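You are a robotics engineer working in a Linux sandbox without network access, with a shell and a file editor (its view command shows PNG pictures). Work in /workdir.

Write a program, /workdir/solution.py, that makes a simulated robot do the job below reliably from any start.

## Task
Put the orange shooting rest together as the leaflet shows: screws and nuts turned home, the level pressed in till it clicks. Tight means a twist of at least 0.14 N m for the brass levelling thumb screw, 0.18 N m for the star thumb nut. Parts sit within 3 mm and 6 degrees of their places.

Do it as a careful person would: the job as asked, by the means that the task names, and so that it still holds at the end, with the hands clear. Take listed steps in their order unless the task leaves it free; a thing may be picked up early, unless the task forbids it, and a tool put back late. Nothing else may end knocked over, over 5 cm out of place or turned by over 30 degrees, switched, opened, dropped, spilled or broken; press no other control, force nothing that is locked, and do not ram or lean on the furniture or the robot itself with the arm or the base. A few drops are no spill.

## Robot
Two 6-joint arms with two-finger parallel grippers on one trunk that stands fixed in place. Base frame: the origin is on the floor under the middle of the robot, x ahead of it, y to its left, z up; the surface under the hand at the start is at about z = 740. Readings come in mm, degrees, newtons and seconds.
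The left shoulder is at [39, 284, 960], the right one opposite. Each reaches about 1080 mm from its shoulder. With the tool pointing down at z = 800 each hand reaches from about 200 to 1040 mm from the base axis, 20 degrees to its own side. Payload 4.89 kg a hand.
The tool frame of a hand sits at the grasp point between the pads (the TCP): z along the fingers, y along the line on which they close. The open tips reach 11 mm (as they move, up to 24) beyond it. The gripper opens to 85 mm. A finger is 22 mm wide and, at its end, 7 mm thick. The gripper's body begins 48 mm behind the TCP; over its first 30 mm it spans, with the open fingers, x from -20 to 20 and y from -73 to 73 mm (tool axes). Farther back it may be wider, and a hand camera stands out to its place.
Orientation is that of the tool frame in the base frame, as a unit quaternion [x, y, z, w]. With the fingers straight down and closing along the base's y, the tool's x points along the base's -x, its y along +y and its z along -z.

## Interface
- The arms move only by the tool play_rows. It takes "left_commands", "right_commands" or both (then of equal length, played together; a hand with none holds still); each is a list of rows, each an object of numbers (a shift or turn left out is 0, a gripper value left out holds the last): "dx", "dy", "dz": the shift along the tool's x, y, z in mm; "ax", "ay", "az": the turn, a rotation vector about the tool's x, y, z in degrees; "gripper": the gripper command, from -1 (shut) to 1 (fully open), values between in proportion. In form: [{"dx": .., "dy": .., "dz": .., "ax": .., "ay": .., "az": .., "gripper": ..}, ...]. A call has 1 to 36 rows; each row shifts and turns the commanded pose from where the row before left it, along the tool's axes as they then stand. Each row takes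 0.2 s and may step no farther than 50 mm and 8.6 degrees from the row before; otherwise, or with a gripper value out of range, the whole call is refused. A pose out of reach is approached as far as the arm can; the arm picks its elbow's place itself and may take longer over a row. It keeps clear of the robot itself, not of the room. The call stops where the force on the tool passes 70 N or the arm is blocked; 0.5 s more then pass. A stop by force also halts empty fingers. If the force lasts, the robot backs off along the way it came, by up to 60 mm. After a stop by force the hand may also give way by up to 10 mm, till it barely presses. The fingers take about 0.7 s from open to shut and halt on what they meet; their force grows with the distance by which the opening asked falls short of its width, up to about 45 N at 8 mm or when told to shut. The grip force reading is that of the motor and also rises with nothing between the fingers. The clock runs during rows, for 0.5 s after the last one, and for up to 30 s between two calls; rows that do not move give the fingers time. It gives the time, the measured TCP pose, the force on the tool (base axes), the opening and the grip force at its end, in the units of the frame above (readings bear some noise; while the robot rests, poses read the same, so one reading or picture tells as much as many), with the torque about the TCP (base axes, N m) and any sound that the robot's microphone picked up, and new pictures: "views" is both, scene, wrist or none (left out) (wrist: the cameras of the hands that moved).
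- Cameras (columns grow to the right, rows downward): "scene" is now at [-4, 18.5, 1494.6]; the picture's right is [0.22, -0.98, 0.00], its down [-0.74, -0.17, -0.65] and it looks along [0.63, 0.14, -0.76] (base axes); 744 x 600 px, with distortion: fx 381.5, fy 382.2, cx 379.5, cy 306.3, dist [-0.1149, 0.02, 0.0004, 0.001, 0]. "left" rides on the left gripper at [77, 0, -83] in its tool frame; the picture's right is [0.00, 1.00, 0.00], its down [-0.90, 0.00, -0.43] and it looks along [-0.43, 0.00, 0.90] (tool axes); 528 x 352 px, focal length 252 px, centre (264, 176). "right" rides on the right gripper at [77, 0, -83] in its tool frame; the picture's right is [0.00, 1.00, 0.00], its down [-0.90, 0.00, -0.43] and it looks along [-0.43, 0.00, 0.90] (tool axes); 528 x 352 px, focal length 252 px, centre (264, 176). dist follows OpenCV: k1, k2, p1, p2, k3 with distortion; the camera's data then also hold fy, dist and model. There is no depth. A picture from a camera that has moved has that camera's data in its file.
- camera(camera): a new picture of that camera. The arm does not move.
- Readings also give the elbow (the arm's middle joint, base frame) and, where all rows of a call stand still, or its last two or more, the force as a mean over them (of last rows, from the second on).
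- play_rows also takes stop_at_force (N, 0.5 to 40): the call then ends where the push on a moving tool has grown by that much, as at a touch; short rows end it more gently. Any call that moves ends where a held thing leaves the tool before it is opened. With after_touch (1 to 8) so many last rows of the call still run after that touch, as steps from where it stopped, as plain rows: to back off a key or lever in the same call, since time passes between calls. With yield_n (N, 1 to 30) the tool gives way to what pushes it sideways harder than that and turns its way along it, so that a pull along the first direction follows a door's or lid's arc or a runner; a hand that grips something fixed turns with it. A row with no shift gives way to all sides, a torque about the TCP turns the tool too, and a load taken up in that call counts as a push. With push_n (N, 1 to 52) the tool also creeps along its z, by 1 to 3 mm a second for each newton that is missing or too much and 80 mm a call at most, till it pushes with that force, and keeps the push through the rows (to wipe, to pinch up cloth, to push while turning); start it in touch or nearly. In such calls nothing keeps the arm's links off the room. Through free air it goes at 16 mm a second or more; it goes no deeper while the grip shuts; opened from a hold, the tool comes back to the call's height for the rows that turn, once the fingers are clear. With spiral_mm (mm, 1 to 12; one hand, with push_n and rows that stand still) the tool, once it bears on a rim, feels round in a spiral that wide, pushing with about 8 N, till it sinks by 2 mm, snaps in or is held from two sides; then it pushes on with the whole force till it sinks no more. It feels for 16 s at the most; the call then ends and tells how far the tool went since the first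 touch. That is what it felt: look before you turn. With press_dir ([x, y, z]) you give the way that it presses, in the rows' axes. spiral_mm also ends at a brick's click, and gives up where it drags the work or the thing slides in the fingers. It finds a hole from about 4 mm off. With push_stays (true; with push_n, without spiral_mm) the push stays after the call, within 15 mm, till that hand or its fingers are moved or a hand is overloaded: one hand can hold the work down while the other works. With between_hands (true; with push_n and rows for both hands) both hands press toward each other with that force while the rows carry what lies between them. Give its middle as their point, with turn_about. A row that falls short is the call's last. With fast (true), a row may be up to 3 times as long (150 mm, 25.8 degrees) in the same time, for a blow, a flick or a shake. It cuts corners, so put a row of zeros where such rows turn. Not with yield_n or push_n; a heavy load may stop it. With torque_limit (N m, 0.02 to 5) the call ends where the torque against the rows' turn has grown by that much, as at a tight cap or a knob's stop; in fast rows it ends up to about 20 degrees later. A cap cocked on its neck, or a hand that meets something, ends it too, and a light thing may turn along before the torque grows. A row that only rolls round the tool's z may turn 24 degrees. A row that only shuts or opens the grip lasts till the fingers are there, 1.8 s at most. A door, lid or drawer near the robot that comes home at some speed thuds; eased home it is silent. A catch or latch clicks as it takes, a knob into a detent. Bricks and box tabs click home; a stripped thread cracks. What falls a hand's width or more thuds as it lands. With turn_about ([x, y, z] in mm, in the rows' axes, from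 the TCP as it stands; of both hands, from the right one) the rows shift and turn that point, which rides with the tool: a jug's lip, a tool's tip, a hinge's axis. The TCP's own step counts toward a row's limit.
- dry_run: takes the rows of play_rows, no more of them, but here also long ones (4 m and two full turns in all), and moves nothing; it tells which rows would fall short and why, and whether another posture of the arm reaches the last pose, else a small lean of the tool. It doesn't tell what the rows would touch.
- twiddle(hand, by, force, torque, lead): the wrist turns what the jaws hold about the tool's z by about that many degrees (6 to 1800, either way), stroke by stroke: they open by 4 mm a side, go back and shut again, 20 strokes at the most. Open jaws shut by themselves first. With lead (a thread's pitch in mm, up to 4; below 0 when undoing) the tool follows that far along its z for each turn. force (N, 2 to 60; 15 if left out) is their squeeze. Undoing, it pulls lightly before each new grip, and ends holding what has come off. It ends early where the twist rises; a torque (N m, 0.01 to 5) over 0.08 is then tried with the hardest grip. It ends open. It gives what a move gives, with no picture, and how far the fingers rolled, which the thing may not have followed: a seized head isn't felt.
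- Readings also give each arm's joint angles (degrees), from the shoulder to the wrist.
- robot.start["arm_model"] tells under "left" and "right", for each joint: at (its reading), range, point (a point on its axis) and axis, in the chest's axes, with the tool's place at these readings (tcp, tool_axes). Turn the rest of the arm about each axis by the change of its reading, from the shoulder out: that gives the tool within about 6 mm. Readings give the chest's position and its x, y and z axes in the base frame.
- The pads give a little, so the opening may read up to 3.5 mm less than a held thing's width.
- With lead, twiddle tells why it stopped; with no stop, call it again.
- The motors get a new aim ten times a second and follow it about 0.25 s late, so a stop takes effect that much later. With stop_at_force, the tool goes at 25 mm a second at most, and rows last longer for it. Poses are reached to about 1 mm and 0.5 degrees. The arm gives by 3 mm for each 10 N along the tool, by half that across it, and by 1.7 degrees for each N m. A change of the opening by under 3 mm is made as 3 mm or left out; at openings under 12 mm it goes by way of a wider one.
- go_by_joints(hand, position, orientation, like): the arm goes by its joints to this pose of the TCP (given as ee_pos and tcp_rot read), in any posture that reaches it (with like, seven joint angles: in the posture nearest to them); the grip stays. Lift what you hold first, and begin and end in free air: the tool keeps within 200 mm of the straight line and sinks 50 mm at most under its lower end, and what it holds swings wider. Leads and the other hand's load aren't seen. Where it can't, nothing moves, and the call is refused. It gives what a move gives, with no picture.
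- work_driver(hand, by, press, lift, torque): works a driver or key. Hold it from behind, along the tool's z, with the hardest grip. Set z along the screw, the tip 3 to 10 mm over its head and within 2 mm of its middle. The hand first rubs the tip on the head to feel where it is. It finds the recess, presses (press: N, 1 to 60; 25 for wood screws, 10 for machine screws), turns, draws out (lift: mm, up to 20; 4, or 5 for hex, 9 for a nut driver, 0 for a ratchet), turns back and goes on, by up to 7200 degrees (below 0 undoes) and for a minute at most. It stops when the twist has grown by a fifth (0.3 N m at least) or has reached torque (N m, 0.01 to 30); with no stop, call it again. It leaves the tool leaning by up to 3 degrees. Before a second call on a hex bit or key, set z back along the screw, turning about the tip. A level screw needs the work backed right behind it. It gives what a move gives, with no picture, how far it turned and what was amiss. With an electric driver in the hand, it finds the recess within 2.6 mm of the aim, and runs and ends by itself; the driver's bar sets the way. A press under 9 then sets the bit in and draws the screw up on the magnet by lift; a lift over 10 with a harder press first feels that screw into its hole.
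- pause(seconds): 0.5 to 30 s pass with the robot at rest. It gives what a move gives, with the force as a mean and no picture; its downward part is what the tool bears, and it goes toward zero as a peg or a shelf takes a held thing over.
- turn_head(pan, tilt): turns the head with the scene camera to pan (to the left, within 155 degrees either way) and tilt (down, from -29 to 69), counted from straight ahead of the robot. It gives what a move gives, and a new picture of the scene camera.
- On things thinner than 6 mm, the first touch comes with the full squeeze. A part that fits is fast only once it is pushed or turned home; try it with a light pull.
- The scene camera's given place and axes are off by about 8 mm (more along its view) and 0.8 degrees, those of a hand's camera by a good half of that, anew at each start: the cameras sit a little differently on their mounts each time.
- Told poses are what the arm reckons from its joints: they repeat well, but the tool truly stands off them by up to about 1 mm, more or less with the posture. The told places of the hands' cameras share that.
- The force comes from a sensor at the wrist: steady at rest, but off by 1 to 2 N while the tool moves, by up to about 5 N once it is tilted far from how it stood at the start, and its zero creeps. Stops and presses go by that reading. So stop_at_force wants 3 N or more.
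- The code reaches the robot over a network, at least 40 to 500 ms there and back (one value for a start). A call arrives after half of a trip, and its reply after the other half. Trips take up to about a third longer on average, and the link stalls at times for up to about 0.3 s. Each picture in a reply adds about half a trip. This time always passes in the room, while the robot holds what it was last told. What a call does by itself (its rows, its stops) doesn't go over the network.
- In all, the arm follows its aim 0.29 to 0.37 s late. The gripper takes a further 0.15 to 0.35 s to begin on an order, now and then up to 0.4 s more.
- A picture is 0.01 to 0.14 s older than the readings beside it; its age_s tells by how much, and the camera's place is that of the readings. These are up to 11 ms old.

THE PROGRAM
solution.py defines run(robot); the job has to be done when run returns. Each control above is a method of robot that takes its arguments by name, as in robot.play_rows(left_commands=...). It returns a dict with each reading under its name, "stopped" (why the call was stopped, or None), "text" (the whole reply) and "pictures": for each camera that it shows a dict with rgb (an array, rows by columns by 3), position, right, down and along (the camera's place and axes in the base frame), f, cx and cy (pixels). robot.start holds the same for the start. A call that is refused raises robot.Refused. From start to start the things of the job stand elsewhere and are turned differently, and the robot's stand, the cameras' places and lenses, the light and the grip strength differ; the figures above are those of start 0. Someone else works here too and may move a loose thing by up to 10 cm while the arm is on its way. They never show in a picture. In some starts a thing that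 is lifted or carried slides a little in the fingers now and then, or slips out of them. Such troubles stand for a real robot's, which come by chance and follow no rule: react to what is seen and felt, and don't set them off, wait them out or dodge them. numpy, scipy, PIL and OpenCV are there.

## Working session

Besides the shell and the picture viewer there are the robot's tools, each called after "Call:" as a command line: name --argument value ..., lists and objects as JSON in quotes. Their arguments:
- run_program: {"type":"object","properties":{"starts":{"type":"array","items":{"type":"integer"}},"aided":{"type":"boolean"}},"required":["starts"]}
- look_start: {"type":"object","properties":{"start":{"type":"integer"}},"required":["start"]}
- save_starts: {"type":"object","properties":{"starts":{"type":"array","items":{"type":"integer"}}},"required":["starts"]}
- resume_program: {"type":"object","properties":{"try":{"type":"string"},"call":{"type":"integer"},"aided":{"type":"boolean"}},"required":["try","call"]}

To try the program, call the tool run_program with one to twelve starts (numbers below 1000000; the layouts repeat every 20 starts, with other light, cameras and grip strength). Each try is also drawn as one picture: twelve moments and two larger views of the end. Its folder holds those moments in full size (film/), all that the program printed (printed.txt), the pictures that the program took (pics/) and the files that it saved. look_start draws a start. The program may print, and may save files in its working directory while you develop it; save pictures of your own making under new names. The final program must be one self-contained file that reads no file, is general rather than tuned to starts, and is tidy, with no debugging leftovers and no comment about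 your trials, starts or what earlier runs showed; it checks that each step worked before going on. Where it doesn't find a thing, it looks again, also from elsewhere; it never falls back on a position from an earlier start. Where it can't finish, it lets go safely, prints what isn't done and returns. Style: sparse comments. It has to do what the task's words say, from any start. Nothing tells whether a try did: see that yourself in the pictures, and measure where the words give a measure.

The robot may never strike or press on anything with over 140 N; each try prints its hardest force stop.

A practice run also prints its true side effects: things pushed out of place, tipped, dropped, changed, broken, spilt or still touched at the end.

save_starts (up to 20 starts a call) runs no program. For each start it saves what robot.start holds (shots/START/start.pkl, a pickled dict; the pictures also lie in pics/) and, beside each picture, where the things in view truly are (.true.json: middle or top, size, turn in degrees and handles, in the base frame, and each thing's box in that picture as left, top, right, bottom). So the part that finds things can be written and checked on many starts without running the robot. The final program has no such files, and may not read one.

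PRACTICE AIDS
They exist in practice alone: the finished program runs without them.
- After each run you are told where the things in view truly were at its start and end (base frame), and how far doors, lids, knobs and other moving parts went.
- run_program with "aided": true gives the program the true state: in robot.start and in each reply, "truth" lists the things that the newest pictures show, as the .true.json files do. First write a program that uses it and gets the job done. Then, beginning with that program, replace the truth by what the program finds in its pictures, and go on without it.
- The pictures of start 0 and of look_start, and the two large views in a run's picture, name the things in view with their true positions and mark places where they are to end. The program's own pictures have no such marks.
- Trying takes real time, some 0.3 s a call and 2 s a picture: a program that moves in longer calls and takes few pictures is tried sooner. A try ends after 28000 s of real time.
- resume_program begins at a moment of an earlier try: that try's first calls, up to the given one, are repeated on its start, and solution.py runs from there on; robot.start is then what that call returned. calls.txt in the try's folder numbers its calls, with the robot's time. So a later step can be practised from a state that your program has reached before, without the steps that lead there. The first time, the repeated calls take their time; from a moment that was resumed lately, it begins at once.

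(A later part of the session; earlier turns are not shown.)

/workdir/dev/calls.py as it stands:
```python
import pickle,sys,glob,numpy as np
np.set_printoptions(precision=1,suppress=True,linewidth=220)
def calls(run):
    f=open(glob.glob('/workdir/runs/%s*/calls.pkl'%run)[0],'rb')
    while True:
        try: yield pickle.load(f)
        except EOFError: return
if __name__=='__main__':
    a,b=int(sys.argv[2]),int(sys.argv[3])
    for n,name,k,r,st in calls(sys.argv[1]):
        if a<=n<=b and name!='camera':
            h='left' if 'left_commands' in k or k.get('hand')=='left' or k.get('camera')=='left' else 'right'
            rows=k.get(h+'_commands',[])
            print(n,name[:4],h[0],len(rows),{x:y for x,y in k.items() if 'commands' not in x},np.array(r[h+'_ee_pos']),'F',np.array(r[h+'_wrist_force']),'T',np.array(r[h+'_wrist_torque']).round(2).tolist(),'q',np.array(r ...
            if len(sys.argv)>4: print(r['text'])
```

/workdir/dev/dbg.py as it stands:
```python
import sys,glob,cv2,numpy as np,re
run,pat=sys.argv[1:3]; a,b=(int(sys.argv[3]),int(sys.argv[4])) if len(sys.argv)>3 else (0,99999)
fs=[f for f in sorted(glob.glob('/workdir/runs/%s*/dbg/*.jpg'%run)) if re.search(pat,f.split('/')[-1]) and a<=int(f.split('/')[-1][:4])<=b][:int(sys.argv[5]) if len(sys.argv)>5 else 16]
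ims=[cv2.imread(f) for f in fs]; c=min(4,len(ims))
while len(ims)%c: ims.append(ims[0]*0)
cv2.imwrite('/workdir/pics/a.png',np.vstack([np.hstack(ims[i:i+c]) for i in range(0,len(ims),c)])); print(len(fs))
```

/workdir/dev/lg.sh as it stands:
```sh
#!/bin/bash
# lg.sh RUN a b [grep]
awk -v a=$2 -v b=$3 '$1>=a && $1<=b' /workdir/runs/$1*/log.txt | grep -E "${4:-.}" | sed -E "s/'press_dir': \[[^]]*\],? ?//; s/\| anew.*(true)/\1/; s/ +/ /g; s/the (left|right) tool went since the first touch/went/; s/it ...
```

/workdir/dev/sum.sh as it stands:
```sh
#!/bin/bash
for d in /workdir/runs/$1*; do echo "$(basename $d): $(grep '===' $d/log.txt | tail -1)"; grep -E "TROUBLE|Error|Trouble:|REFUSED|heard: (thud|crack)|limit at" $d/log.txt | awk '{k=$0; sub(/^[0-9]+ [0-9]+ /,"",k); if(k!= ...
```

Call:
run_program --starts '[31,32,33,35,36,38,39,24]'

```text
start 31: the program ran to its end; ended at 2190 s after 664 calls; force stops 0; side effects: none; picture: runs/023_start31/film.png
truly, at the start (base frame, mm): brass thrust ring middle [680.0, 285.0, 764.0], turned -90.0 degrees; height wheel middle [690.0, 405.0, 767.0], turned -90.0 degrees; square column middle [774.0, 244.0, 799.0], turned -23.0 degrees; black bag cradle middle [819.0, -283.0, 781.0], turned 129.0 degrees; red tipped stop pin middle [810.0, 415.0, 798.0], turned -90.0 degrees; steel side jaw middle [517.0, -128.0, 754.0], turned -159.0 degrees; white nylon washer middle [645.0, -315.0, 765.0], turned -90.0 degrees; steel side jaw middle [620.0, -188.0, 766.0], turned -131.0 degrees; white nylon washer middle [590.0, -315.0, 765.0], turned -90.0 degrees; leather sand bag middle [775.0, -110.0, 780.0], turned 0.0 degrees; brass levelling thumb screw middle [493.0, 435.0, 751.0], turned 55.0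 degrees; brass levelling thumb screw middle [515.0, 246.0, 751.0], turned 110.0 degrees; brass levelling thumb screw middle [476.0, 68.0, 755.0], turned -18.0 degrees; round spirit level middle [552.0, 399.0, 761.0], turned 121.0 degrees; star thumb nut middle [607.0, 291.0, 768.0], turned -41.0 degrees; star thumb nut middle [534.0, -196.0, 756.0], turned -21.0 degrees
truly, at the end (base frame, mm): height wheel middle [725.0, 60.0, 819.0], turned -90.0 degrees; square column middle [724.0, 71.0, 823.0], turned 0.0 degrees; black bag cradle middle [752.0, 72.0, 869.0], turned -90.0 degrees; red tipped stop pin middle [801.0, 71.0, 918.0], turned -120.0 degrees; steel side jaw middle [725.0, 7.0, 892.0], turned -90.0 degrees; steel side jaw middle [725.0, 136.0, 892.0], turned 90.0 degrees; leather sand bag middle [725.0, 71.0, 906.0], turned 90.0 degrees; brass levelling thumb screw middle [600.0, 70.0, 777.0], turned -70.0 degrees; brass levelling thumb screw middle [788.0, -37.0, 777.0], turned -160.0 degrees; brass levelling thumb screw middle [787.0, 180.0, 777.0], turned -25.0 degrees; round spirit level middle [650.0, 71.0, 798.0], turned 107.0 degrees; star thumb nut middle [725.0, 139.0, 901.0], turned -26.0 degrees; star thumb nut middle [725.0, 3.0, 901.0], turned -66.0 degrees; patch tin middle [615.0, 690.0, 767.0], turned -90.0 degrees; brass rod guide middle [615.0, 595.0, 767.0], turned -90.0 degrees; red spout cap middle [710.0, 695.0, 772.0], turned -90.0 degrees

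start 32: the program ran to its end; ended at 2692 s after 800 calls; force stops 0; side effects: none; picture: runs/023_start32/film.png
truly, at the start (base frame, mm): brass thrust ring middle [680.0, 235.0, 764.0], turned -90.0 degrees; height wheel middle [690.0, 355.0, 767.0], turned -90.0 degrees; square column middle [814.0, 189.0, 799.0], turned 39.0 degrees; black bag cradle middle [809.0, -362.0, 783.0], turned 175.0 degrees; red tipped stop pin middle [810.0, 365.0, 798.0], turned -90.0 degrees; steel side jaw middle [479.0, 5.0, 754.0], turned -104.0 degrees; white nylon washer middle [645.0, -365.0, 765.0], turned -90.0 degrees; steel side jaw middle [482.0, -203.0, 754.0], turned 136.0 degrees; white nylon washer middle [590.0, -365.0, 765.0], turned -90.0 degrees; leather sand bag middle [708.0, -201.0, 780.0], turned -166.0 degrees; brass levelling thumb screw middle [499.0, 178.0, 755.0], turned 20.0 degrees; brass levelling thumb screw middle [475.0, 140.0, 751.0], turned -105.0 degrees; brass levelling thumb screw middle [530.0, 123.0, 754.0], turned -166.0 degrees; round spirit level middle [628.0, 180.0, 761.0], turned -94.0 degrees; star thumb nut middle [610.0, 304.0, 768.0], turned -69.0 degrees; star thumb nut middle [512.0, 251.0, 756.0], turned 111.0 degrees
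truly, at the end (base frame, mm): brass thrust ring middle [725.0, 20.0, 810.0], turned -102.0 degrees; height wheel middle [725.0, 10.0, 819.0], turned -90.0 degrees; square column middle [724.0, 20.0, 823.0], turned 89.0 degrees; black bag cradle middle [751.0, 20.0, 869.0], turned -91.0 degrees; red tipped stop pin middle [810.0, 365.0, 798.0], turned -90.0 degrees; steel side jaw middle [726.0, 85.0, 892.0], turned 89.0 degrees; white nylon washer middle [726.0, 88.0, 883.0], turned 14.0 degrees; steel side jaw middle [723.0, -45.0, 892.0], turned -92.0 degrees; leather sand bag middle [708.0, -201.0, 780.0], turned -166.0 degrees; brass levelling thumb screw middle [787.0, 128.0, 777.0], turned -25.0 degrees; brass levelling thumb screw middle [787.0, -88.0, 777.0], turned 140.0 degrees; brass levelling thumb screw middle [600.0, 20.0, 777.0], turned -159.0 degrees; round spirit level middle [650.0, 20.0, 798.0], turned -106.0 degrees; star thumb nut middle [723.0, -48.0, 901.0], turned -131.0 degrees; star thumb nut middle [725.0, 88.0, 901.0], turned 48.0 degrees; patch tin middle [615.0, 640.0, 767.0], turned -90.0 degrees
FAILED

start 33: the program ran to its end; ended at 2237 s after 660 calls; force stops 0; side effects: none; picture: runs/023_start33/film.png
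truly, at the start (base frame, mm): brass thrust ring middle [680.0, 335.0, 764.0], turned -90.0 degrees; height wheel middle [690.0, 455.0, 767.0], turned -90.0 degrees; square column middle [811.0, 289.0, 799.0], turned -104.0 degrees; black bag cradle middle [778.0, -221.0, 784.0], turned 120.0 degrees; red tipped stop pin middle [810.0, 465.0, 798.0], turned -90.0 degrees; steel side jaw middle [520.0, 37.0, 760.0], turned -11.0 degrees; white nylon washer middle [645.0, -265.0, 765.0], turned -90.0 degrees; steel side jaw middle [600.0, -150.0, 766.0], turned 84.0 degrees; white nylon washer middle [590.0, -265.0, 765.0], turned -90.0 degrees; leather sand bag middle [775.0, -60.0, 780.0], turned 0.0 degrees; brass levelling thumb screw middle [509.0, 461.0, 751.0], turned -101.0 degrees; brass levelling thumb screw middle [511.0, 531.0, 751.0], turned 43.0 degrees; brass levelling thumb screw middle [485.0, 216.0, 755.0], turned 161.0 degrees; round spirit level middle [491.0, 334.0, 749.0], turned -19.0 degrees; star thumb nut middle [537.0, 305.0, 756.0], turned -84.0 degrees; star thumb nut middle [548.0, 108.0, 768.0], turned -170.0 degrees
truly, at the end (base frame, mm): height wheel middle [725.0, 111.0, 819.0], turned -91.0 degrees; square column middle [725.0, 122.0, 823.0], turned -90.0 degrees; black bag cradle middle [753.0, 121.0, 869.0], turned -90.0 degrees; red tipped stop pin middle [801.0, 121.0, 918.0], turned -120.0 degrees; steel side jaw middle [725.0, 186.0, 892.0], turned 90.0 degrees; steel side jaw middle [725.0, 56.0, 892.0], turned -90.0 degrees; leather sand bag middle [725.0, 122.0, 906.0], turned -90.0 degrees; brass levelling thumb screw middle [787.0, 13.0, 777.0], turned -147.0 degrees; brass levelling thumb screw middle [600.0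, 122.0, 777.0], turned -55.0 degrees; brass levelling thumb screw middle [788.0, 229.0, 777.0], turned 129.0 degrees; round spirit level middle [650.0, 122.0, 798.0], turned -32.0 degrees; star thumb nut middle [725.0, 53.0, 901.0], turned -131.0 degrees; star thumb nut middle [725.0, 189.0, 901.0], turned -154.0 degrees; patch tin middle [615.0, 740.0, 767.0], turned -90.0 degrees; brass rod guide middle [615.0, 645.0, 767.0], turned -90.0 degrees; yellow spout cap middle [710.0, 665.0, 772.0], turned -90.0 degrees

start 35: the program ran to its end; ended at 2303 s after 658 calls; force stops 0; side effects: none; picture: runs/023_start35/film.png
truly, at the start (base frame, mm): brass thrust ring middle [680.0, 235.0, 764.0], turned -90.0 degrees; height wheel middle [690.0, 355.0, 767.0], turned -90.0 degrees; square column middle [800.0, 206.0, 801.0], turned 119.0 degrees; black bag cradle middle [827.0, -310.0, 781.0], turned 166.0 degrees; red tipped stop pin middle [810.0, 365.0, 798.0], turned -90.0 degrees; steel side jaw middle [520.0, -206.0, 761.0], turned -123.0 degrees; white nylon washer middle [645.0, -365.0, 765.0], turned -90.0 degrees; steel side jaw middle [530.0, -413.0, 761.0], turned -6.0 degrees; white nylon washer middle [590.0, -365.0, 765.0], turned -90.0 degrees; leather sand bag middle [776.0, -150.0, 780.0], turned 4.0 degrees; brass levelling thumb screw middle [482.0, 339.0, 751.0], turned -88.0 degrees; brass levelling thumb screw middle [519.0, 214.0, 751.0], turned 53.0 degrees; brass levelling thumb screw middle [605.0, 273.0, 767.0], turned -149.0 degrees; round spirit level middle [513.0, -66.0, 749.0], turned -99.0 degrees; star thumb nut middle [498.0, 265.0, 756.0], turned -97.0 degrees; star thumb nut middle [550.0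, 142.0, 768.0], turned -72.0 degrees
truly, at the end (base frame, mm): brass thrust ring middle [726.0, 21.0, 810.0], turned -105.0 degrees; height wheel middle [726.0, 11.0, 819.0], turned -90.0 degrees; square column middle [725.0, 21.0, 823.0], turned -90.0 degrees; black bag cradle middle [753.0, 21.0, 869.0], turned -90.0 degrees; red tipped stop pin middle [801.0, 21.0, 918.0], turned -105.0 degrees; steel side jaw middle [725.0, 87.0, 892.0], turned 90.0 degrees; steel side jaw middle [726.0, -44.0, 892.0], turned -90.0 degrees; leather sand bag middle [726.0, 21.0, 906.0], turned 90.0 degrees; brass levelling thumb screw middle [788.0, 129.0, 777.0], turned -176.0 degrees; brass levelling thumb screw middle [788.0, -87.0, 777.0], turned 158.0 degrees; brass levelling thumb screw middle [600.0, 21.0, 777.0], turned 170.0 degrees; round spirit level middle [650.0, 21.0, 798.0], turned -102.0 degrees; star thumb nut middle [725.0, -47.0, 901.0], turned -131.0 degrees; star thumb nut middle [726.0, 89.0, 901.0], turned -95.0 degrees; patch tin middle [615.0, 640.0, 767.0], turned -90.0 degrees; brass rod guide middle [615.0, 545.0, 767.0], turned -90.0 degrees

start 36: the program ran to its end; ended at 2403 s after 687 calls; force stops 0; side effects: none; picture: runs/023_start36/film.png
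truly, at the start (base frame, mm): brass thrust ring middle [730.0, 335.0, 764.0], turned -90.0 degrees; height wheel middle [740.0, 455.0, 767.0], turned -90.0 degrees; square column middle [873.0, 292.0, 799.0], turned -96.0 degrees; black bag cradle middle [793.0, -230.0, 787.0], turned 88.0 degrees; red tipped stop pin middle [860.0, 465.0, 798.0], turned -90.0 degrees; steel side jaw middle [630.0, -102.0, 766.0], turned 31.0 degrees; white nylon washer middle [695.0, -265.0, 765.0], turned -90.0 degrees; steel side jaw middle [596.0, -177.0, 766.0], turned -164.0 degrees; white nylon washer middle [640.0, -265.0, 765.0], turned -90.0 degrees; leather sand bag middle [770.0, -67.0, 780.0], turned -90.0 degrees; brass levelling thumb screw middle [583.0, 410.0, 755.0], turned -146.0 degrees; brass levelling thumb screw middle [544.0, 519.0, 751.0], turned -134.0 degrees; brass levelling thumb screw middle [561.0, 142.0, 755.0], turned 97.0 degrees; round spirit level middle [539.0, 259.0, 749.0], turned 50.0 degrees; star thumb nut middle [532.0, 320.0, 756.0], turned -29.0 degrees; star thumb nut middle [530.0, -19.0, 756.0], turned -173.0 degrees
truly, at the end (base frame, mm): brass thrust ring middle [774.0, 120.0, 810.0], turned -105.0 degrees; height wheel middle [775.0, 110.0, 819.0], turned -90.0 degrees; square column middle [774.0, 120.0, 823.0], turned -90.0 degrees; black bag cradle middle [802.0, 121.0, 869.0], turned -90.0 degrees; red tipped stop pin middle [850.0, 120.0, 918.0], turned -120.0 degrees; steel side jaw middle [775.0, 185.0, 892.0], turned 90.0 degrees; steel side jaw middle [774.0, 56.0, 892.0], turned -90.0 degrees; leather sand bag middle [775.0, 121.0, 906.0], turned 90.0 degrees; brass levelling thumb screw middle [837.0, 12.0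, 777.0], turned -175.0 degrees; brass levelling thumb screw middle [837.0, 228.0, 777.0], turned 78.0 degrees; brass levelling thumb screw middle [650.0, 120.0, 777.0], turned -176.0 degrees; round spirit level middle [700.0, 120.0, 798.0], turned 34.0 degrees; star thumb nut middle [774.0, 53.0, 901.0], turned -130.0 degrees; star thumb nut middle [774.0, 189.0, 901.0], turned -168.0 degrees; patch tin middle [665.0, 740.0, 767.0], turned -90.0 degrees; brass rod guide middle [665.0, 645.0, 767.0], turned -90.0 degrees

start 38: the program ran to its end; ended at 2440 s after 722 calls; force stops 0; side effects: none; picture: runs/023_start38/film.png
truly, at the start (base frame, mm): brass thrust ring middle [630.0, 335.0, 764.0], turned -90.0 degrees; height wheel middle [640.0, 455.0, 767.0], turned -90.0 degrees; square column middle [706.0, 297.0, 799.0], turned -132.0 degrees; black bag cradle middle [745.0, -296.0, 783.0], turned 161.0 degrees; red tipped stop pin middle [760.0, 465.0, 798.0], turned -90.0 degrees; steel side jaw middle [517.0, -70.0, 766.0], turned -78.0 degrees; white nylon washer middle [595.0, -265.0, 765.0], turned -90.0 degrees; steel side jaw middle [466.0, -283.0, 754.0], turned 28.0 degrees; white nylon washer middle [540.0, -265.0, 765.0], turned -90.0 degrees; leather sand bag middle [750.0, -84.0, 780.0], turned -65.0 degrees; brass levelling thumb screw middle [455.0, 461.0, 751.0], turned 33.0 degrees; brass levelling thumb screw middle [475.0, 386.0, 751.0], turned 55.0 degrees; brass levelling thumb screw middle [449.0, 346.0, 751.0], turned 4.0 degrees; round spirit level middle [476.0, 147.0, 749.0], turned 20.0 degrees; star thumb nut middle [470.0, 46.0, 756.0], turned 107.0 degrees; star thumb nut middle [438.0, 270.0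, 756.0], turned 49.0 degrees
truly, at the end (base frame, mm): brass thrust ring middle [674.0, 121.0, 810.0], turned -112.0 degrees; height wheel middle [674.0, 109.0, 819.0], turned -91.0 degrees; square column middle [673.0, 120.0, 823.0], turned -90.0 degrees; black bag cradle middle [701.0, 120.0, 869.0], turned -90.0 degrees; red tipped stop pin middle [750.0, 119.0, 918.0], turned -120.0 degrees; steel side jaw middle [674.0, 185.0, 892.0], turned 90.0 degrees; steel side jaw middle [673.0, 55.0, 892.0], turned -91.0 degrees; leather sand bag middle [675.0, 120.0, 906.0], turned -91.0 degrees; brass levelling thumb screw middle [549.0, 120.0, 777.0], turned -41.0 degrees; brass levelling thumb screw middle [736.0, 228.0, 777.0], turned 20.0 degrees; brass levelling thumb screw middle [736.0, 12.0, 777.0], turned -131.0 degrees; round spirit level middle [599.0, 120.0, 798.0], turned 22.0 degrees; star thumb nut middle [674.0, 188.0, 901.0], turned 121.0 degrees; star thumb nut middle [673.0, 52.0, 901.0], turned 16.0 degrees; patch tin middle [565.0, 740.0, 767.0], turned -90.0 degrees; brass rod guide middle [565.0, 645.0, 767.0], turned -90.0 degrees

start 39: the program ran to its end; ended at 2382 s after 685 calls; force stops 0; side effects: none; picture: runs/023_start39/film.png
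truly, at the start (base frame, mm): brass thrust ring middle [580.0, 335.0, 764.0], turned -90.0 degrees; height wheel middle [590.0, 455.0, 767.0], turned -90.0 degrees; square column middle [678.0, 300.0, 799.0], turned -80.0 degrees; black bag cradle middle [722.0, -213.0, 781.0], turned 58.0 degrees; red tipped stop pin middle [710.0, 465.0, 798.0], turned -90.0 degrees; steel side jaw middle [408.0, -192.0, 754.0], turned 19.0 degrees; white nylon washer middle [545.0, -265.0, 765.0], turned -90.0 degrees; steel side jaw middle [472.0, -176.0, 766.0], turned -169.0 degrees; white nylon washer middle [490.0, -265.0, 765.0], turned -90.0 degrees; leather sand bag middle [675.0, -60.0, 780.0], turned 0.0 degrees; brass levelling thumb screw middle [463.0, 347.0, 767.0], turned 7.0 degrees; brass levelling thumb screw middle [526.0, 325.0, 767.0], turned 35.0 degrees; brass levelling thumb screw middle [410.0, 269.0, 751.0], turned 3.0 degrees; round spirit level middle [418.0, 216.0, 749.0], turned -10.0 degrees; star thumb nut middle [547.0, -41.0, 768.0], turned 151.0 degrees; star thumb nut middle [419.0, -40.0, 756.0], turned -86.0 degrees
truly, at the end (base frame, mm): brass thrust ring middle [625.0, 120.0, 810.0], turned -106.0 degrees; height wheel middle [626.0, 109.0, 819.0], turned -90.0 degrees; square column middle [625.0, 120.0, 823.0], turned -90.0 degrees; black bag cradle middle [653.0, 120.0, 869.0], turned -90.0 degrees; red tipped stop pin middle [701.0, 120.0, 918.0], turned -121.0 degrees; steel side jaw middle [625.0, 55.0, 892.0], turned -91.0 degrees; steel side jaw middle [625.0, 185.0, 892.0], turned 90.0 degrees; leather sand bag middle [625.0, 121.0, 906.0], turned -90.0 degrees; brass levelling thumb screw middle [687.0, 229.0, 777.0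], turned -161.0 degrees; brass levelling thumb screw middle [500.0, 119.0, 777.0], turned 141.0 degrees; brass levelling thumb screw middle [688.0, 12.0, 776.0], turned -179.0 degrees; round spirit level middle [550.0, 120.0, 798.0], turned -9.0 degrees; star thumb nut middle [625.0, 52.0, 901.0], turned 157.0 degrees; star thumb nut middle [626.0, 188.0, 901.0], turned -95.0 degrees; patch tin middle [515.0, 740.0, 767.0], turned -90.0 degrees; brass rod guide middle [515.0, 645.0, 767.0], turned -90.0 degrees

start 24: the program ran to its end; ended at 1010 s after 297 calls; force stops 0; side effects: none; picture: runs/023_start24/film.png
truly, at the start (base frame, mm): brass thrust ring middle [780.0, 185.0, 764.0], turned -90.0 degrees; height wheel middle [790.0, 305.0, 767.0], turned -90.0 degrees; square column middle [900.0, 190.0, 803.0], turned -90.0 degrees; black bag cradle middle [944.0, -398.0, 781.0], turned -58.0 degrees; red tipped stop pin middle [910.0, 315.0, 798.0], turned -90.0 degrees; steel side jaw middle [610.0, -33.0, 754.0], turned 93.0 degrees; white nylon washer middle [745.0, -415.0, 765.0], turned -90.0 degrees; steel side jaw middle [677.0, -481.0, 762.0], turned -157.0 degrees; white nylon washer middle [690.0, -415.0, 765.0], turned -90.0 degrees; leather sand bag middle [869.0, -235.0, 780.0], turned 21.0 degrees; brass levelling thumb screw middle [649.0, 351.0, 767.0], turned 86.0 degrees; brass levelling thumb screw middle [610.0, 252.0, 751.0], turned 95.0 degrees; brass levelling thumb screw middle [662.0, 130.0, 767.0], turned 77.0 degrees; round spirit level middle [592.0, 185.0, 749.0], turned -99.0 degrees; star thumb nut middle [697.0, -187.0, 768.0], turned 73.0 degrees; star thumb nut middle [585.0, 129.0,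 756.0], turned -161.0 degrees
truly, at the end (base frame, mm): brass thrust ring middle [780.0, 185.0, 764.0], turned -90.0 degrees; height wheel middle [790.0, 305.0, 767.0], turned -90.0 degrees; square column middle [900.0, 190.0, 803.0], turned -90.0 degrees; black bag cradle middle [944.0, -397.0, 781.0], turned -58.0 degrees; red tipped stop pin middle [910.0, 315.0, 798.0], turned -90.0 degrees; steel side jaw middle [610.0, -33.0, 754.0], turned 93.0 degrees; white nylon washer middle [745.0, -415.0, 765.0], turned -90.0 degrees; steel side jaw middle [678.0, -482.0, 761.0], turned -158.0 degrees; white nylon washer middle [690.0, -415.0, 765.0], turned -90.0 degrees; leather sand bag middle [869.0, -235.0, 780.0], turned 21.0 degrees; brass levelling thumb screw middle [443.0, 356.0, 755.0], turned 178.0 degrees; brass levelling thumb screw middle [887.0, 79.0, 777.0], turned 171.0 degrees; brass levelling thumb screw middle [888.0, -138.0, 777.0], turned 167.0 degrees; round spirit level middle [592.0, 185.0, 749.0], turned -99.0 degrees; star thumb nut middle [697.0, -187.0, 768.0], turned 73.0 degrees; star thumb nut middle [585.0, 129.0, 756.0], turned -161.0 degrees
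FAILED
```

```bash
cd /workdir; N=10 dev/sum.sh 023; W=210 dev/lg.sh 023_start24 170 300 | grep -vE "guide" | head -60; tail -12 runs/023_start24/log.txt | cut -c1-150
```

```text
023_start24: 144 663 === checkpoint step 2 call 144 pics 42 cpu 37
   153 690 TROUBLE the screw slipped out of the fingers
   176 735 TROUBLE the screw can be neither gripped nor dragged
   <run_path>.Trouble: the screw would not go into its place
023_start31: 663 2183 === checkpoint step 16 call 663 pics 144 cpu 78
023_start32: 639 2228 === checkpoint step 14 call 639 pics 133 cpu 77
   646 2252 TROUBLE no clear way for the left arm
   <run_path>.Trouble: the bag would not go into its place
023_start33: 659 2230 === checkpoint step 16 call 659 pics 148 cpu 89
   108 238 TROUBLE the column slipped out of the fingers
023_start35: 657 2295 === checkpoint step 16 call 657 pics 140 cpu 79
023_start36: 686 2396 === checkpoint step 16 call 686 pics 147 cpu 75
   114 434 TROUBLE the screw cannot be put there as it is held
   575 1961    . play l 34  [538.2 319.3 969.5] F [ 0.7 -0.6 -0.6] gap 0.0 heard: thud | STOP10 the held thing left the tool
   575 1961 TROUBLE the nut slipped out of the fingers
023_start38: 721 2434 === checkpoint step 16 call 721 pics 149 cpu 76
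   65 157 TROUBLE the screw cannot be put there as it is held
   150 510 TROUBLE the screw did not go in
023_start39: 684 2375 === checkpoint step 16 call 684 pics 139 cpu 78
   568 1933 TROUBLE the nut did not go in
174 729 study screw kept -1 -0.01 [-74. 510.2 0.7] tilt 68 yaw 162 | anew 46 0.37 [-86.4 558.3 3.9] tilt 83 yaw -84 
176 735 study screw kept -1 -0.01 [-74. 510.2 0.7] tilt 68 yaw 162 | anew 46 0.37 [-86.4 558.3 3.9] tilt 83 yaw -84 
176 735 TROUBLE the screw can be neither gripped nor dragged
186 755 study screw kept 38 0.29 [-86. 557.9 3.3] tilt 83 yaw -120 | anew 37 0.54 [-73.6 547.9 -14.8] tilt 63 yaw -125 
188 761 study screw kept 38 0.29 [-86. 557.9 3.3] tilt 83 yaw -120 | anew 37 0.54 [-73.6 547.9 -14.8] tilt 63 yaw -125 
188 761 TROUBLE the screw can be neither gripped nor dragged
198 782 study screw kept 40 0.31 [-85.3 557.6 3.2] tilt 83 yaw -121 | anew 31 0.49 [-71.6 551.8 -9.6] tilt 70 yaw -117 
200 788 study screw kept 40 0.31 [-85.3 557.6 3.2] tilt 83 yaw -121 | anew 31 0.49 [-71.6 551.8 -9.6] tilt 70 yaw -117 
200 788 TROUBLE the screw can be neither gripped nor dragged
210 809 study screw kept 42 0.32 [-84.8 557.3 3.4] tilt 83 yaw -121 | anew 40 0.28 [-81.3 553.3 4.5] tilt 83 yaw -84 
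212 815 study screw kept 42 0.32 [-84.8 557.3 3.4] tilt 83 yaw -121 | anew 40 0.28 [-81.3 553.3 4.5] tilt 83 yaw -84 
212 815 TROUBLE the screw can be neither gripped nor dragged
222 835 study screw kept 40 0.31 [-84.5 557.1 2.9] tilt 83 yaw -122 | anew 30 0.49 [-73.4 551.6 -12. ] tilt 67 yaw -134 
224 842 study screw kept 40 0.31 [-84.5 557.1 2.9] tilt 83 yaw -122 | anew 30 0.49 [-73.4 551.6 -12. ] tilt 67 yaw -134 
224 842 TROUBLE the screw can be neither gripped nor dragged
234 862 study screw kept 40 0.31 [-84. 557. 2.8] tilt 83 yaw -123 | anew 30 0.48 [-73.3 553.7 -11.5] tilt 69 yaw -133 
236 868 study screw kept 40 0.31 [-84. 557. 2.8] tilt 83 yaw -123 | anew 30 0.48 [-73.3 553.7 -11.5] tilt 69 yaw -133 
236 868 TROUBLE the screw can be neither gripped nor dragged
246 889 study screw kept 39 0.30 [-83.7 556.3 2.7] tilt 83 yaw -123 | anew 31 0.50 [-74.6 553. -13.6] tilt 66 yaw -141 
248 895 study screw kept 39 0.30 [-83.7 556.3 2.7] tilt 83 yaw -123 | anew 31 0.50 [-74.6 553. -13.6] tilt 66 yaw -141 
248 895 TROUBLE the screw can be neither gripped nor dragged
258 916 study screw kept 43 0.34 [-83.4 556. 2.9] tilt 83 yaw -124 | anew 30 0.46 [-74.3 553.5 -12.6] tilt 67 yaw -142 
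260 922 study screw kept 43 0.34 [-83.4 556. 2.9] tilt 83 yaw -124 | anew 30 0.46 [-74.3 553.5 -12.6] tilt 67 yaw -142 
260 922 TROUBLE the screw can be neither gripped nor dragged
270 942 study screw kept 44 0.34 [-83.1 556.2 2.6] tilt 83 yaw -124 | anew 35 0.58 [-73.1 550.1 -13.7] tilt 65 yaw -126 
272 949 study screw kept 44 0.34 [-83.1 556.2 2.6] tilt 83 yaw -124 | anew 35 0.58 [-73.1 550.1 -13.7] tilt 65 yaw -126 
272 949 TROUBLE the screw can be neither gripped nor dragged
282 970 study screw kept 40 0.31 [-83.1 555.7 2.6] tilt 83 yaw -125 | anew 36 0.55 [-74.1 551.1 -14. ] tilt 65 yaw -147 
284 976 study screw kept 40 0.31 [-83.1 555.7 2.6] tilt 83 yaw -125 | anew 36 0.55 [-74.1 551.1 -14. ] tilt 65 yaw -147 
284 976 TROUBLE the screw can be neither gripped nor dragged
294 996 study screw kept 44 0.33 [-82.9 555.5 2.8] tilt 83 yaw -125 | anew 33 0.54 [-73.2 549.8 -14.1] tilt 65 yaw -123 
296 1002 study screw kept 44 0.33 [-82.9 555.5 2.8] tilt 83 yaw -125 | anew 33 0.54 [-73.2 549.8 -14.1] tilt 65 yaw -123 
296 1002 TROUBLE the screw can be neither gripped nor dragged
296 1002 Traceback (most recent call last):
290 988 guide [0.  0.1 0. ] [ 0.  -0.   0.1] q 0.70
294 996   study screw kept 44 0.33 [-82.9 555.5   2.8] tilt 83 yaw -125 | anew 33 0.54 [-73.2 549.8 -14.1] tilt 65 yaw -123 
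296 1002   study screw kept 44 0.33 [-82.9 555.5   2.8] tilt 83 yaw -125 | anew 33 0.54 [-73.2 549.8 -14.1] tilt 65 yaw -123 
296 1002 TROUBLE the screw can be neither gripped nor dragged
296 1002 Traceback (most recent call last):
  File "solution.py", line 2120, in run
    save(job,i); job.fit(*step)
                 ~~~~~~~^^^^^^^
  File "solution.py", line 1992, in fit
    raise Trouble('the %s would not go into its place' % name)
<run_path>.Trouble: the screw would not go into its place
```

```bash
cd /workdir && W=210 dev/lg.sh 023_start24 144 176 | head -40; python dev/calls.py 023_start24 148 156 | cut -c1-200;  python dev/dbg.py 023_start24 screw 144 176 16
```

```text
144 663 study screw kept 370 0.67 [ 63.3 -108.1 0.7] tilt 0 yaw 0 | anew 373 0.68 [ 61.3 -109.6 0.9] tilt 4 yaw -105 
144 663 guide [ 0.1 0.4 -0.4] [0. 0. 0.1] 
144 663 SEATED screw [ 63.3 -108.1 0.7] tilt 0 yaw 0 misfit 0.4 0.3 [-0.1 -0.6 0. ] 
144 663 === checkpoint step 2 call 144 pics 42 cpu 37
144 663 MOVE screw left w 11 lean 0 tilt 1>18 from [-172.8 405.1 15.1] tilt 89 yaw -96 to [-340. 54.7 -8.5] tilt 72 yaw -90 
148 679 reach screw q 0.43 [-2.5 0. -0.3] 
153 690 . play l 1 [648. 335.3 801.3] F [-0.4 0.7 0. ] gap 0.0 
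153 690 TROUBLE the screw slipped out of the fingers
160 704 guide [ 0.5 -0.4 0.1] [-0. 0. -0.3] q 0.69
164 711 study screw kept -382 -0.47 [-173.4 405.2 14.4] tilt 89 yaw -94 | anew -265 -0.44 [-130.4 381.1 26.7] tilt 85 yaw -168 
174 729 study screw kept -1 -0.01 [-74. 510.2 0.7] tilt 68 yaw 162 | anew 46 0.37 [-86.4 558.3 3.9] tilt 83 yaw -84 
176 735 study screw kept -1 -0.01 [-74. 510.2 0.7] tilt 68 yaw 162 | anew 46 0.37 [-86.4 558.3 3.9] tilt 83 yaw -84 
176 735 TROUBLE the screw can be neither gripped nor dragged
149 play l 1 {} [647.6 336.2 840.9] F [0.2 1.1 0.1] T [-0.15, 0.01, 0.01] q [ -5.5  25.7   0.  105.8 131.3  88.7 -11. ] 24.2 
150 play l 21 {'stop_at_force': 4.0} [648.  335.4 801.3] F [0.1 0.5 0.2] T [-0.08, 0.0, 0.0] q [ -5.4  29.6   0.  107.2 136.7  88.7 -10.9] 24.2 
151 play l 1 {} [648.  335.4 801.3] F [-0.4  0.7  0.1] T [-0.09, -0.07, 0.01] q [ -5.4  29.6   0.  107.2 136.7  88.7 -11.4] 24.2 
152 play l 1 {} [648.  335.3 801.3] F [-0.2  0.7  0.1] T [-0.1, -0.04, 0.02] q [ -5.2  29.6   0.  107.3 136.9  89.2 -11.2] 14.0 
153 play l 1 {} [648.  335.3 801.3] F [-0.4  0.7  0. ] T [-0.1, -0.07, 0.01] q [ -5.2  29.6   0.  107.3 136.9  89.2 -11.2] 0.0 
154 play l 15 {} [802.6 -17.5 950.2] F [ 0.4  0.8 -1.1] T [-0.14, 0.07, 0.0] q [21.6 53.4  0.  40.9 99.1 90.1  1.5] 0.0 
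155 play l 1 {} [802.3 -17.5 950.5] F [ 0.5  0.9 -1.1] T [-0.12, 0.07, -0.02] q [21.6 53.3  0.  41.1 99.2 90.   1.5] 84.6 
16
```

View /workdir/pics/a.png

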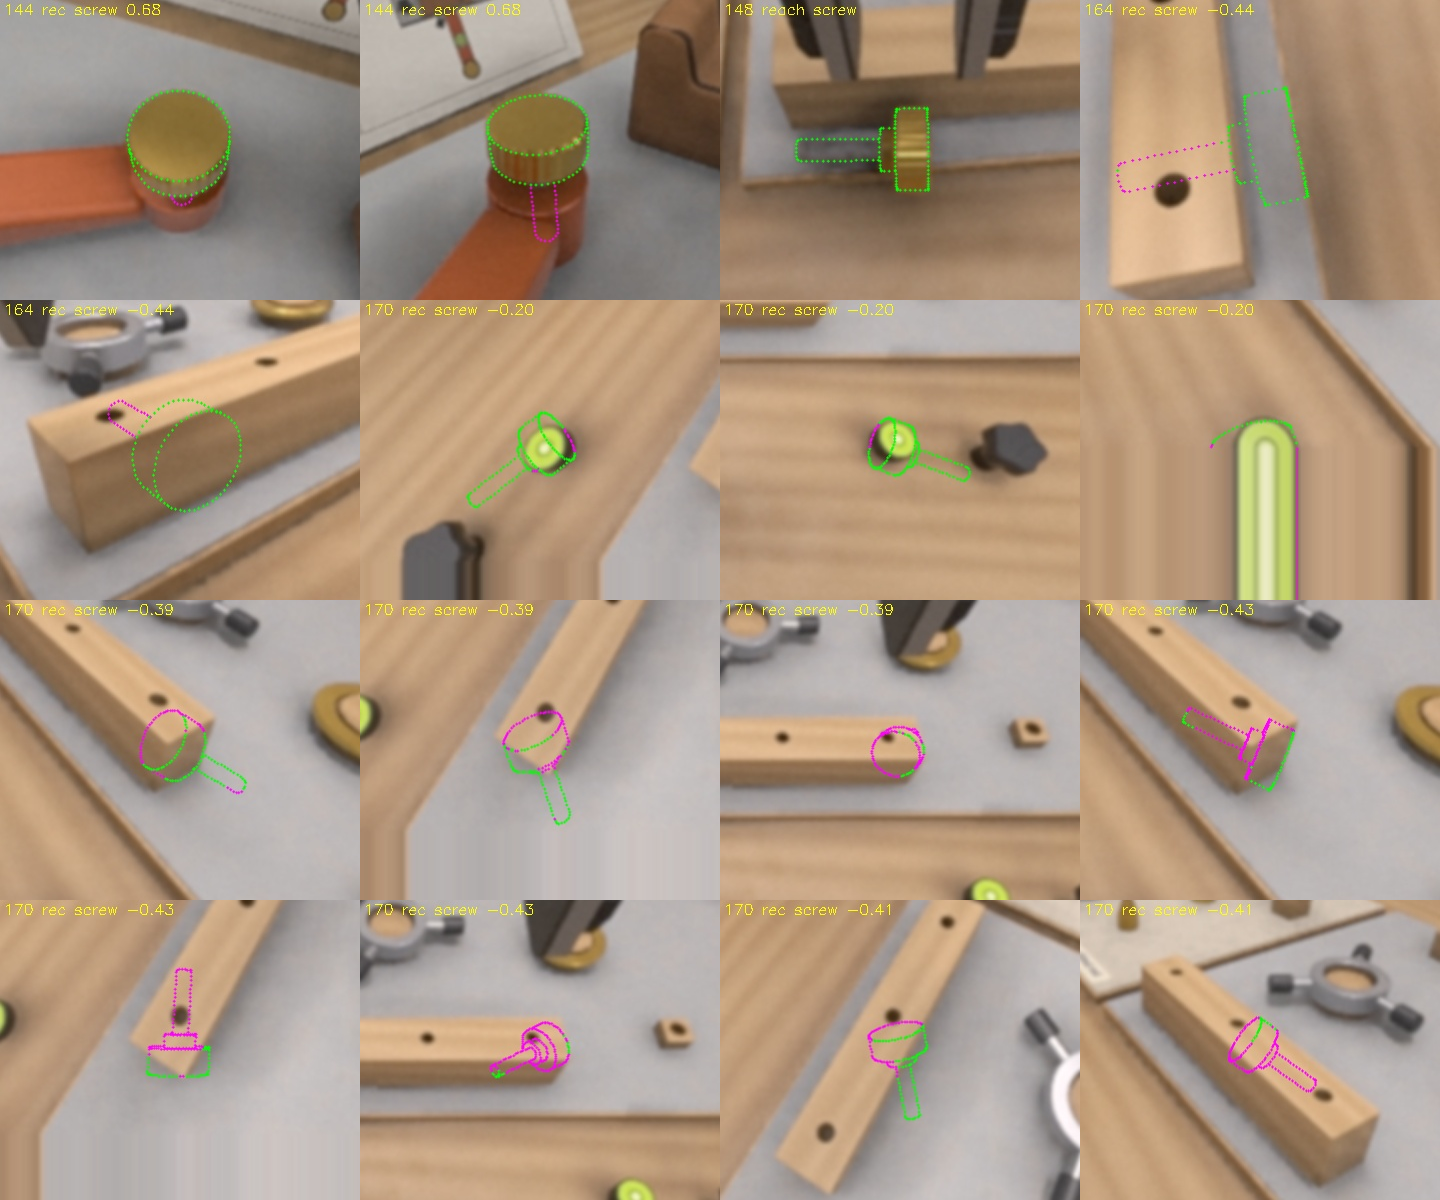

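```bash
cd /workdir && W=210 dev/lg.sh 023_start32 639 690 | grep -v guide | head -20; python dev/calls.py 023_start32 640 648 | cut -c1-200; ls runs/023_start32/ck | tail -14; cat dev/q3.py | head -30
```

```text
639 2228 study nut kept 223 0.38 [ -0.8 -67.9 132.7] tilt 0 yaw 78 | anew 327 0.56 [ -1.1 -68. 133.2] tilt 2 yaw -6 
639 2228 SEATED nut [ -1.1 -68. 133.2] tilt 2 yaw -6 misfit 0.7 23.2 [-0.5 -1.3 -0.4] 
639 2228 === checkpoint step 14 call 639 pics 133 cpu 77
644 2244 study bag kept 2108 0.66 [ -16.6 -220.9 0.9] tilt 1 yaw 14 | anew 2104 0.65 [ -16.6 -220.9 0.8] tilt 1 yaw 14 
644 2244 drag bag left [-30.1 52.2 0. ] 0.0
646 2252 . play l 1 [ 415.6 692.6 1071. ] F [-0.3 -0.4 1.1] gap 0.0 
646 2252 TROUBLE no clear way for the left arm
658 2284 study bag kept 2088 0.66 [ -16.7 -220.8 1. ] tilt 1 yaw 14 | anew 2089 0.66 [ -16.6 -220.7 0.9] tilt 1 yaw 14 
658 2284 drag bag left [-30.1 52.2 0. ] 0.0
660 2293 . play l 1 [ 414.9 692.7 1070.6] F [-0.1 -0.1 1.4] gap 0.0 
660 2293 TROUBLE no clear way for the left arm
672 2323 study bag kept 2090 0.66 [ -16.5 -220.7 1. ] tilt 1 yaw 14 | anew 2109 0.66 [ -16.2 -220.5 0.7] tilt 1 yaw 14 
672 2323 drag bag left [-30.1 52.2 0. ] 0.0
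674 2331 . play l 1 [ 415.3 693. 1071. ] F [-0.3 0.2 0.9] gap 0.0 
674 2331 TROUBLE no clear way for the left arm
686 2363 study bag kept 2090 0.66 [ -16.6 -220.7 1. ] tilt 1 yaw 14 | anew 2088 0.66 [ -16.6 -220.7 1. ] tilt 1 yaw 14 
686 2363 drag bag left [-30.1 52.2 0. ] 0.0
688 2372 . play l 1 [ 415.4 693. 1071.3] F [-0.5 -0.1 1.6] gap 0.0 
688 2372 TROUBLE no clear way for the left arm
640 play l 29 {} [ 415.5  692.5 1071. ] F [0.  0.2 0.8] T [0.02, -0.04, -0.01] q [-55.1  -8.1   0.  108.1 100.2  89.7 -30.1] 84.8 
641 play r 20 {} [ 710.4 -192.7  861.4] F [-0.2  0.1  0.4] T [-0.02, -0.04, -0.01] q [  6.5  33.8   0.   89.1 124.3  85.7 -73.4] 84.8 
643 play r 9 {} [ 681.9 -211.9  856.8] F [ 0.  -0.7  0.4] T [0.09, 0.02, 0.06] q [  3.6  28.4   0.  116.8 175.9  81.7 -13.8] 84.8 
645 play r 18 {} [ 415.2 -693.6 1070.6] F [ 0.2  0.2 -0.1] T [-0.04, 0.01, -0.02] q [-55.2  -8.    0.  108.  100.   89.7 -30.2] 84.8 
646 play l 1 {} [ 415.6  692.6 1071. ] F [-0.3 -0.4  1.1] T [0.09, -0.09, 0.01] q [-55.   -8.    0.  108.  100.1  89.8 -30. ] 0.0 
647 play l 26 {} [764.   42.2 949. ] F [-0.1  0.   1.1] T [0.04, -0.05, -0.01] q [  17.5   46.4    0.    52.3   96.2   86.5 -122.5] 0.0 
648 play l 1 {} [764.2  42.2 949.2] F [-0.1 -0.4  1.1] T [0.09, -0.07, -0.02] q [  17.4   46.6    0.    51.8   95.7   86.3 -122.6] 85.2 
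move0201.pk
move0224.pk
move0248.pk
move0271.pk
move0302.pk
move0332.pk
move0361.pk
move0392.pk
move0430.pk
move0461.pk
move0495.pk
move0527.pk
move0558.pk
move0599.pk
from p3 import *
st=int(sys.argv[1]); name=sys.argv[2]
J=world_for(st); W=J.world; out=[]; mock(J,out)
orig=Arm.route
def route(self,goal):
    r=orig(self,goal)
    if r is None:
        solids=self.world.solids([self.held]); load=apply(self.hold,self.held.kind.points) if self.held else None
        names={id(s):q.name for q in W.parts for s in q.solids}; names.update({id(s):'fix%d'%i for i,s in enumerate(W.fixed)})
        for T in (self.pose,goal):
            print('NOROUTE',self.name,self.held and self.held.name,apply(inv(W.bench),T[:3,3]),self.inverse(T[None]),[(round(r,1),n) for r,n in sorted((self.room(T[None],self.gap,[s],15,load)[0],names[id(s)]) for s in solids)[:3]])
    return r
Arm.route=route
for n,seat in J.seats:
    if n==name: do(J,n,seat,out); break
    p=[p for p in W.named(n) if not p.fast][0]; p.put(seat.pose); p.fast=True; seat.parent.riders.append(p)
print(out)
```

```bash
cd /workdir && cat dev/p3.py | head -30; cat dev/lib.py | head -40; python dev/dbg.py 023_start32 bag 640 660 4
```

```text
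from lib import *
from data import kind_of
fits=pickle.load(open('fits.pkl','rb'))
def world_for(st):
    J=job_for(st); W=J.world; W.set_bench(pickle.load(open('cal.pkl','rb'))[st]['left'][1]); B=W.bench; F=dict(fits)
    for p in W.parts[2:]:
        for (s,key),T in list(F.items()):
            if s==st and kind_of(key[0])==p.name: p.put(T); del F[s,key]; break
        if p.pose is None: p.put(B@shift(*STANDS[p.name][sum(q.pose is not None and q.name==p.name for q in W.parts)][:3]))
    return J
def mock(J,out):
    W=J.world
    def find(part,*a,**k): part.views=[1]
    def go(arm,T):
        if arm.route(T) is None: raise Trouble('no route')
        arm.pose=arm.aim=T
    def take(m):
        a=m.arm; a.failures.append(m.take); a.pose=a.home; a.gap=m.grip.opening; go(a,m.take@shift(z=-BACK)); a.failures.pop()
        a.held,a.hold,a.grip,a.gap=m.part,inv(m.take)@m.part.pose,m.grip,m.grip.width; a.pose=shift(z=lift_height(m.part,m.part.pose,W,8)+6)@m.take
        out.append('%s %s w%.0f l%d t%.0f>%.0f%s'%(m.part.name[:3],a.name[0],m.grip.width,m.grip.lean,angle(m.take[:3,2],-Z),angle(m.leave[:3,2],-Z),'' if m.place.parent else ' lay'))
    def leave(a,place,tool,checked=True):
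        a.failures.append(tool); hover=max(place.depth+8,lift_height(a.held,place.pose,W,6))
        try: go(a,shift(z=hover-place.drop)@tool)
        except Trouble: a.held=None; raise
        a.failures.pop(); a.pose=shift(z=-place.drop)@tool
    def let_go(a): a.held.put(a.pose@a.hold); a.held=None
    J.lookout.find=find; J.take=take; J.leave=leave; J.let_go=let_go
def do(J,name,seat,out):
    for i in range(4):
        try:
import os; os.environ['OMP_NUM_THREADS']=os.environ['OPENBLAS_NUM_THREADS']='1'
import pickle,glob,time,sys
exec(''.join(open(f).read() for f in sorted(glob.glob('/workdir/src/[a-z]_*.py'))))
from calls import calls
cv2.setNumThreads(1); np.set_printoptions(precision=2,suppress=True,linewidth=170)
def trace(*a): pass
class R: pass
def job_for(st):
    r=R(); r.start=pickle.load(open('/workdir/shots/%d/start.pkl'%(st%20),'rb')); return Job(r)
def load_move(run,n):
    d=glob.glob('/workdir/runs/%s*'%run)[0]; J=job_for(int(d.split('start')[1]))
    an,pn,take,leave,w,B,parts=pickle.load(open(d+'/ck/move%04d.pk'%n,'rb')); J.world.set_bench(B)
    for p,(_,T,s) in zip(J.world.parts,parts): p.put(T); p.fast=s
    return J,[a for a in J.arms if a.name==an][0],take,leave
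def reply(run,n): return [c for c in calls(run) if c[0]==n][0][3]
4
```

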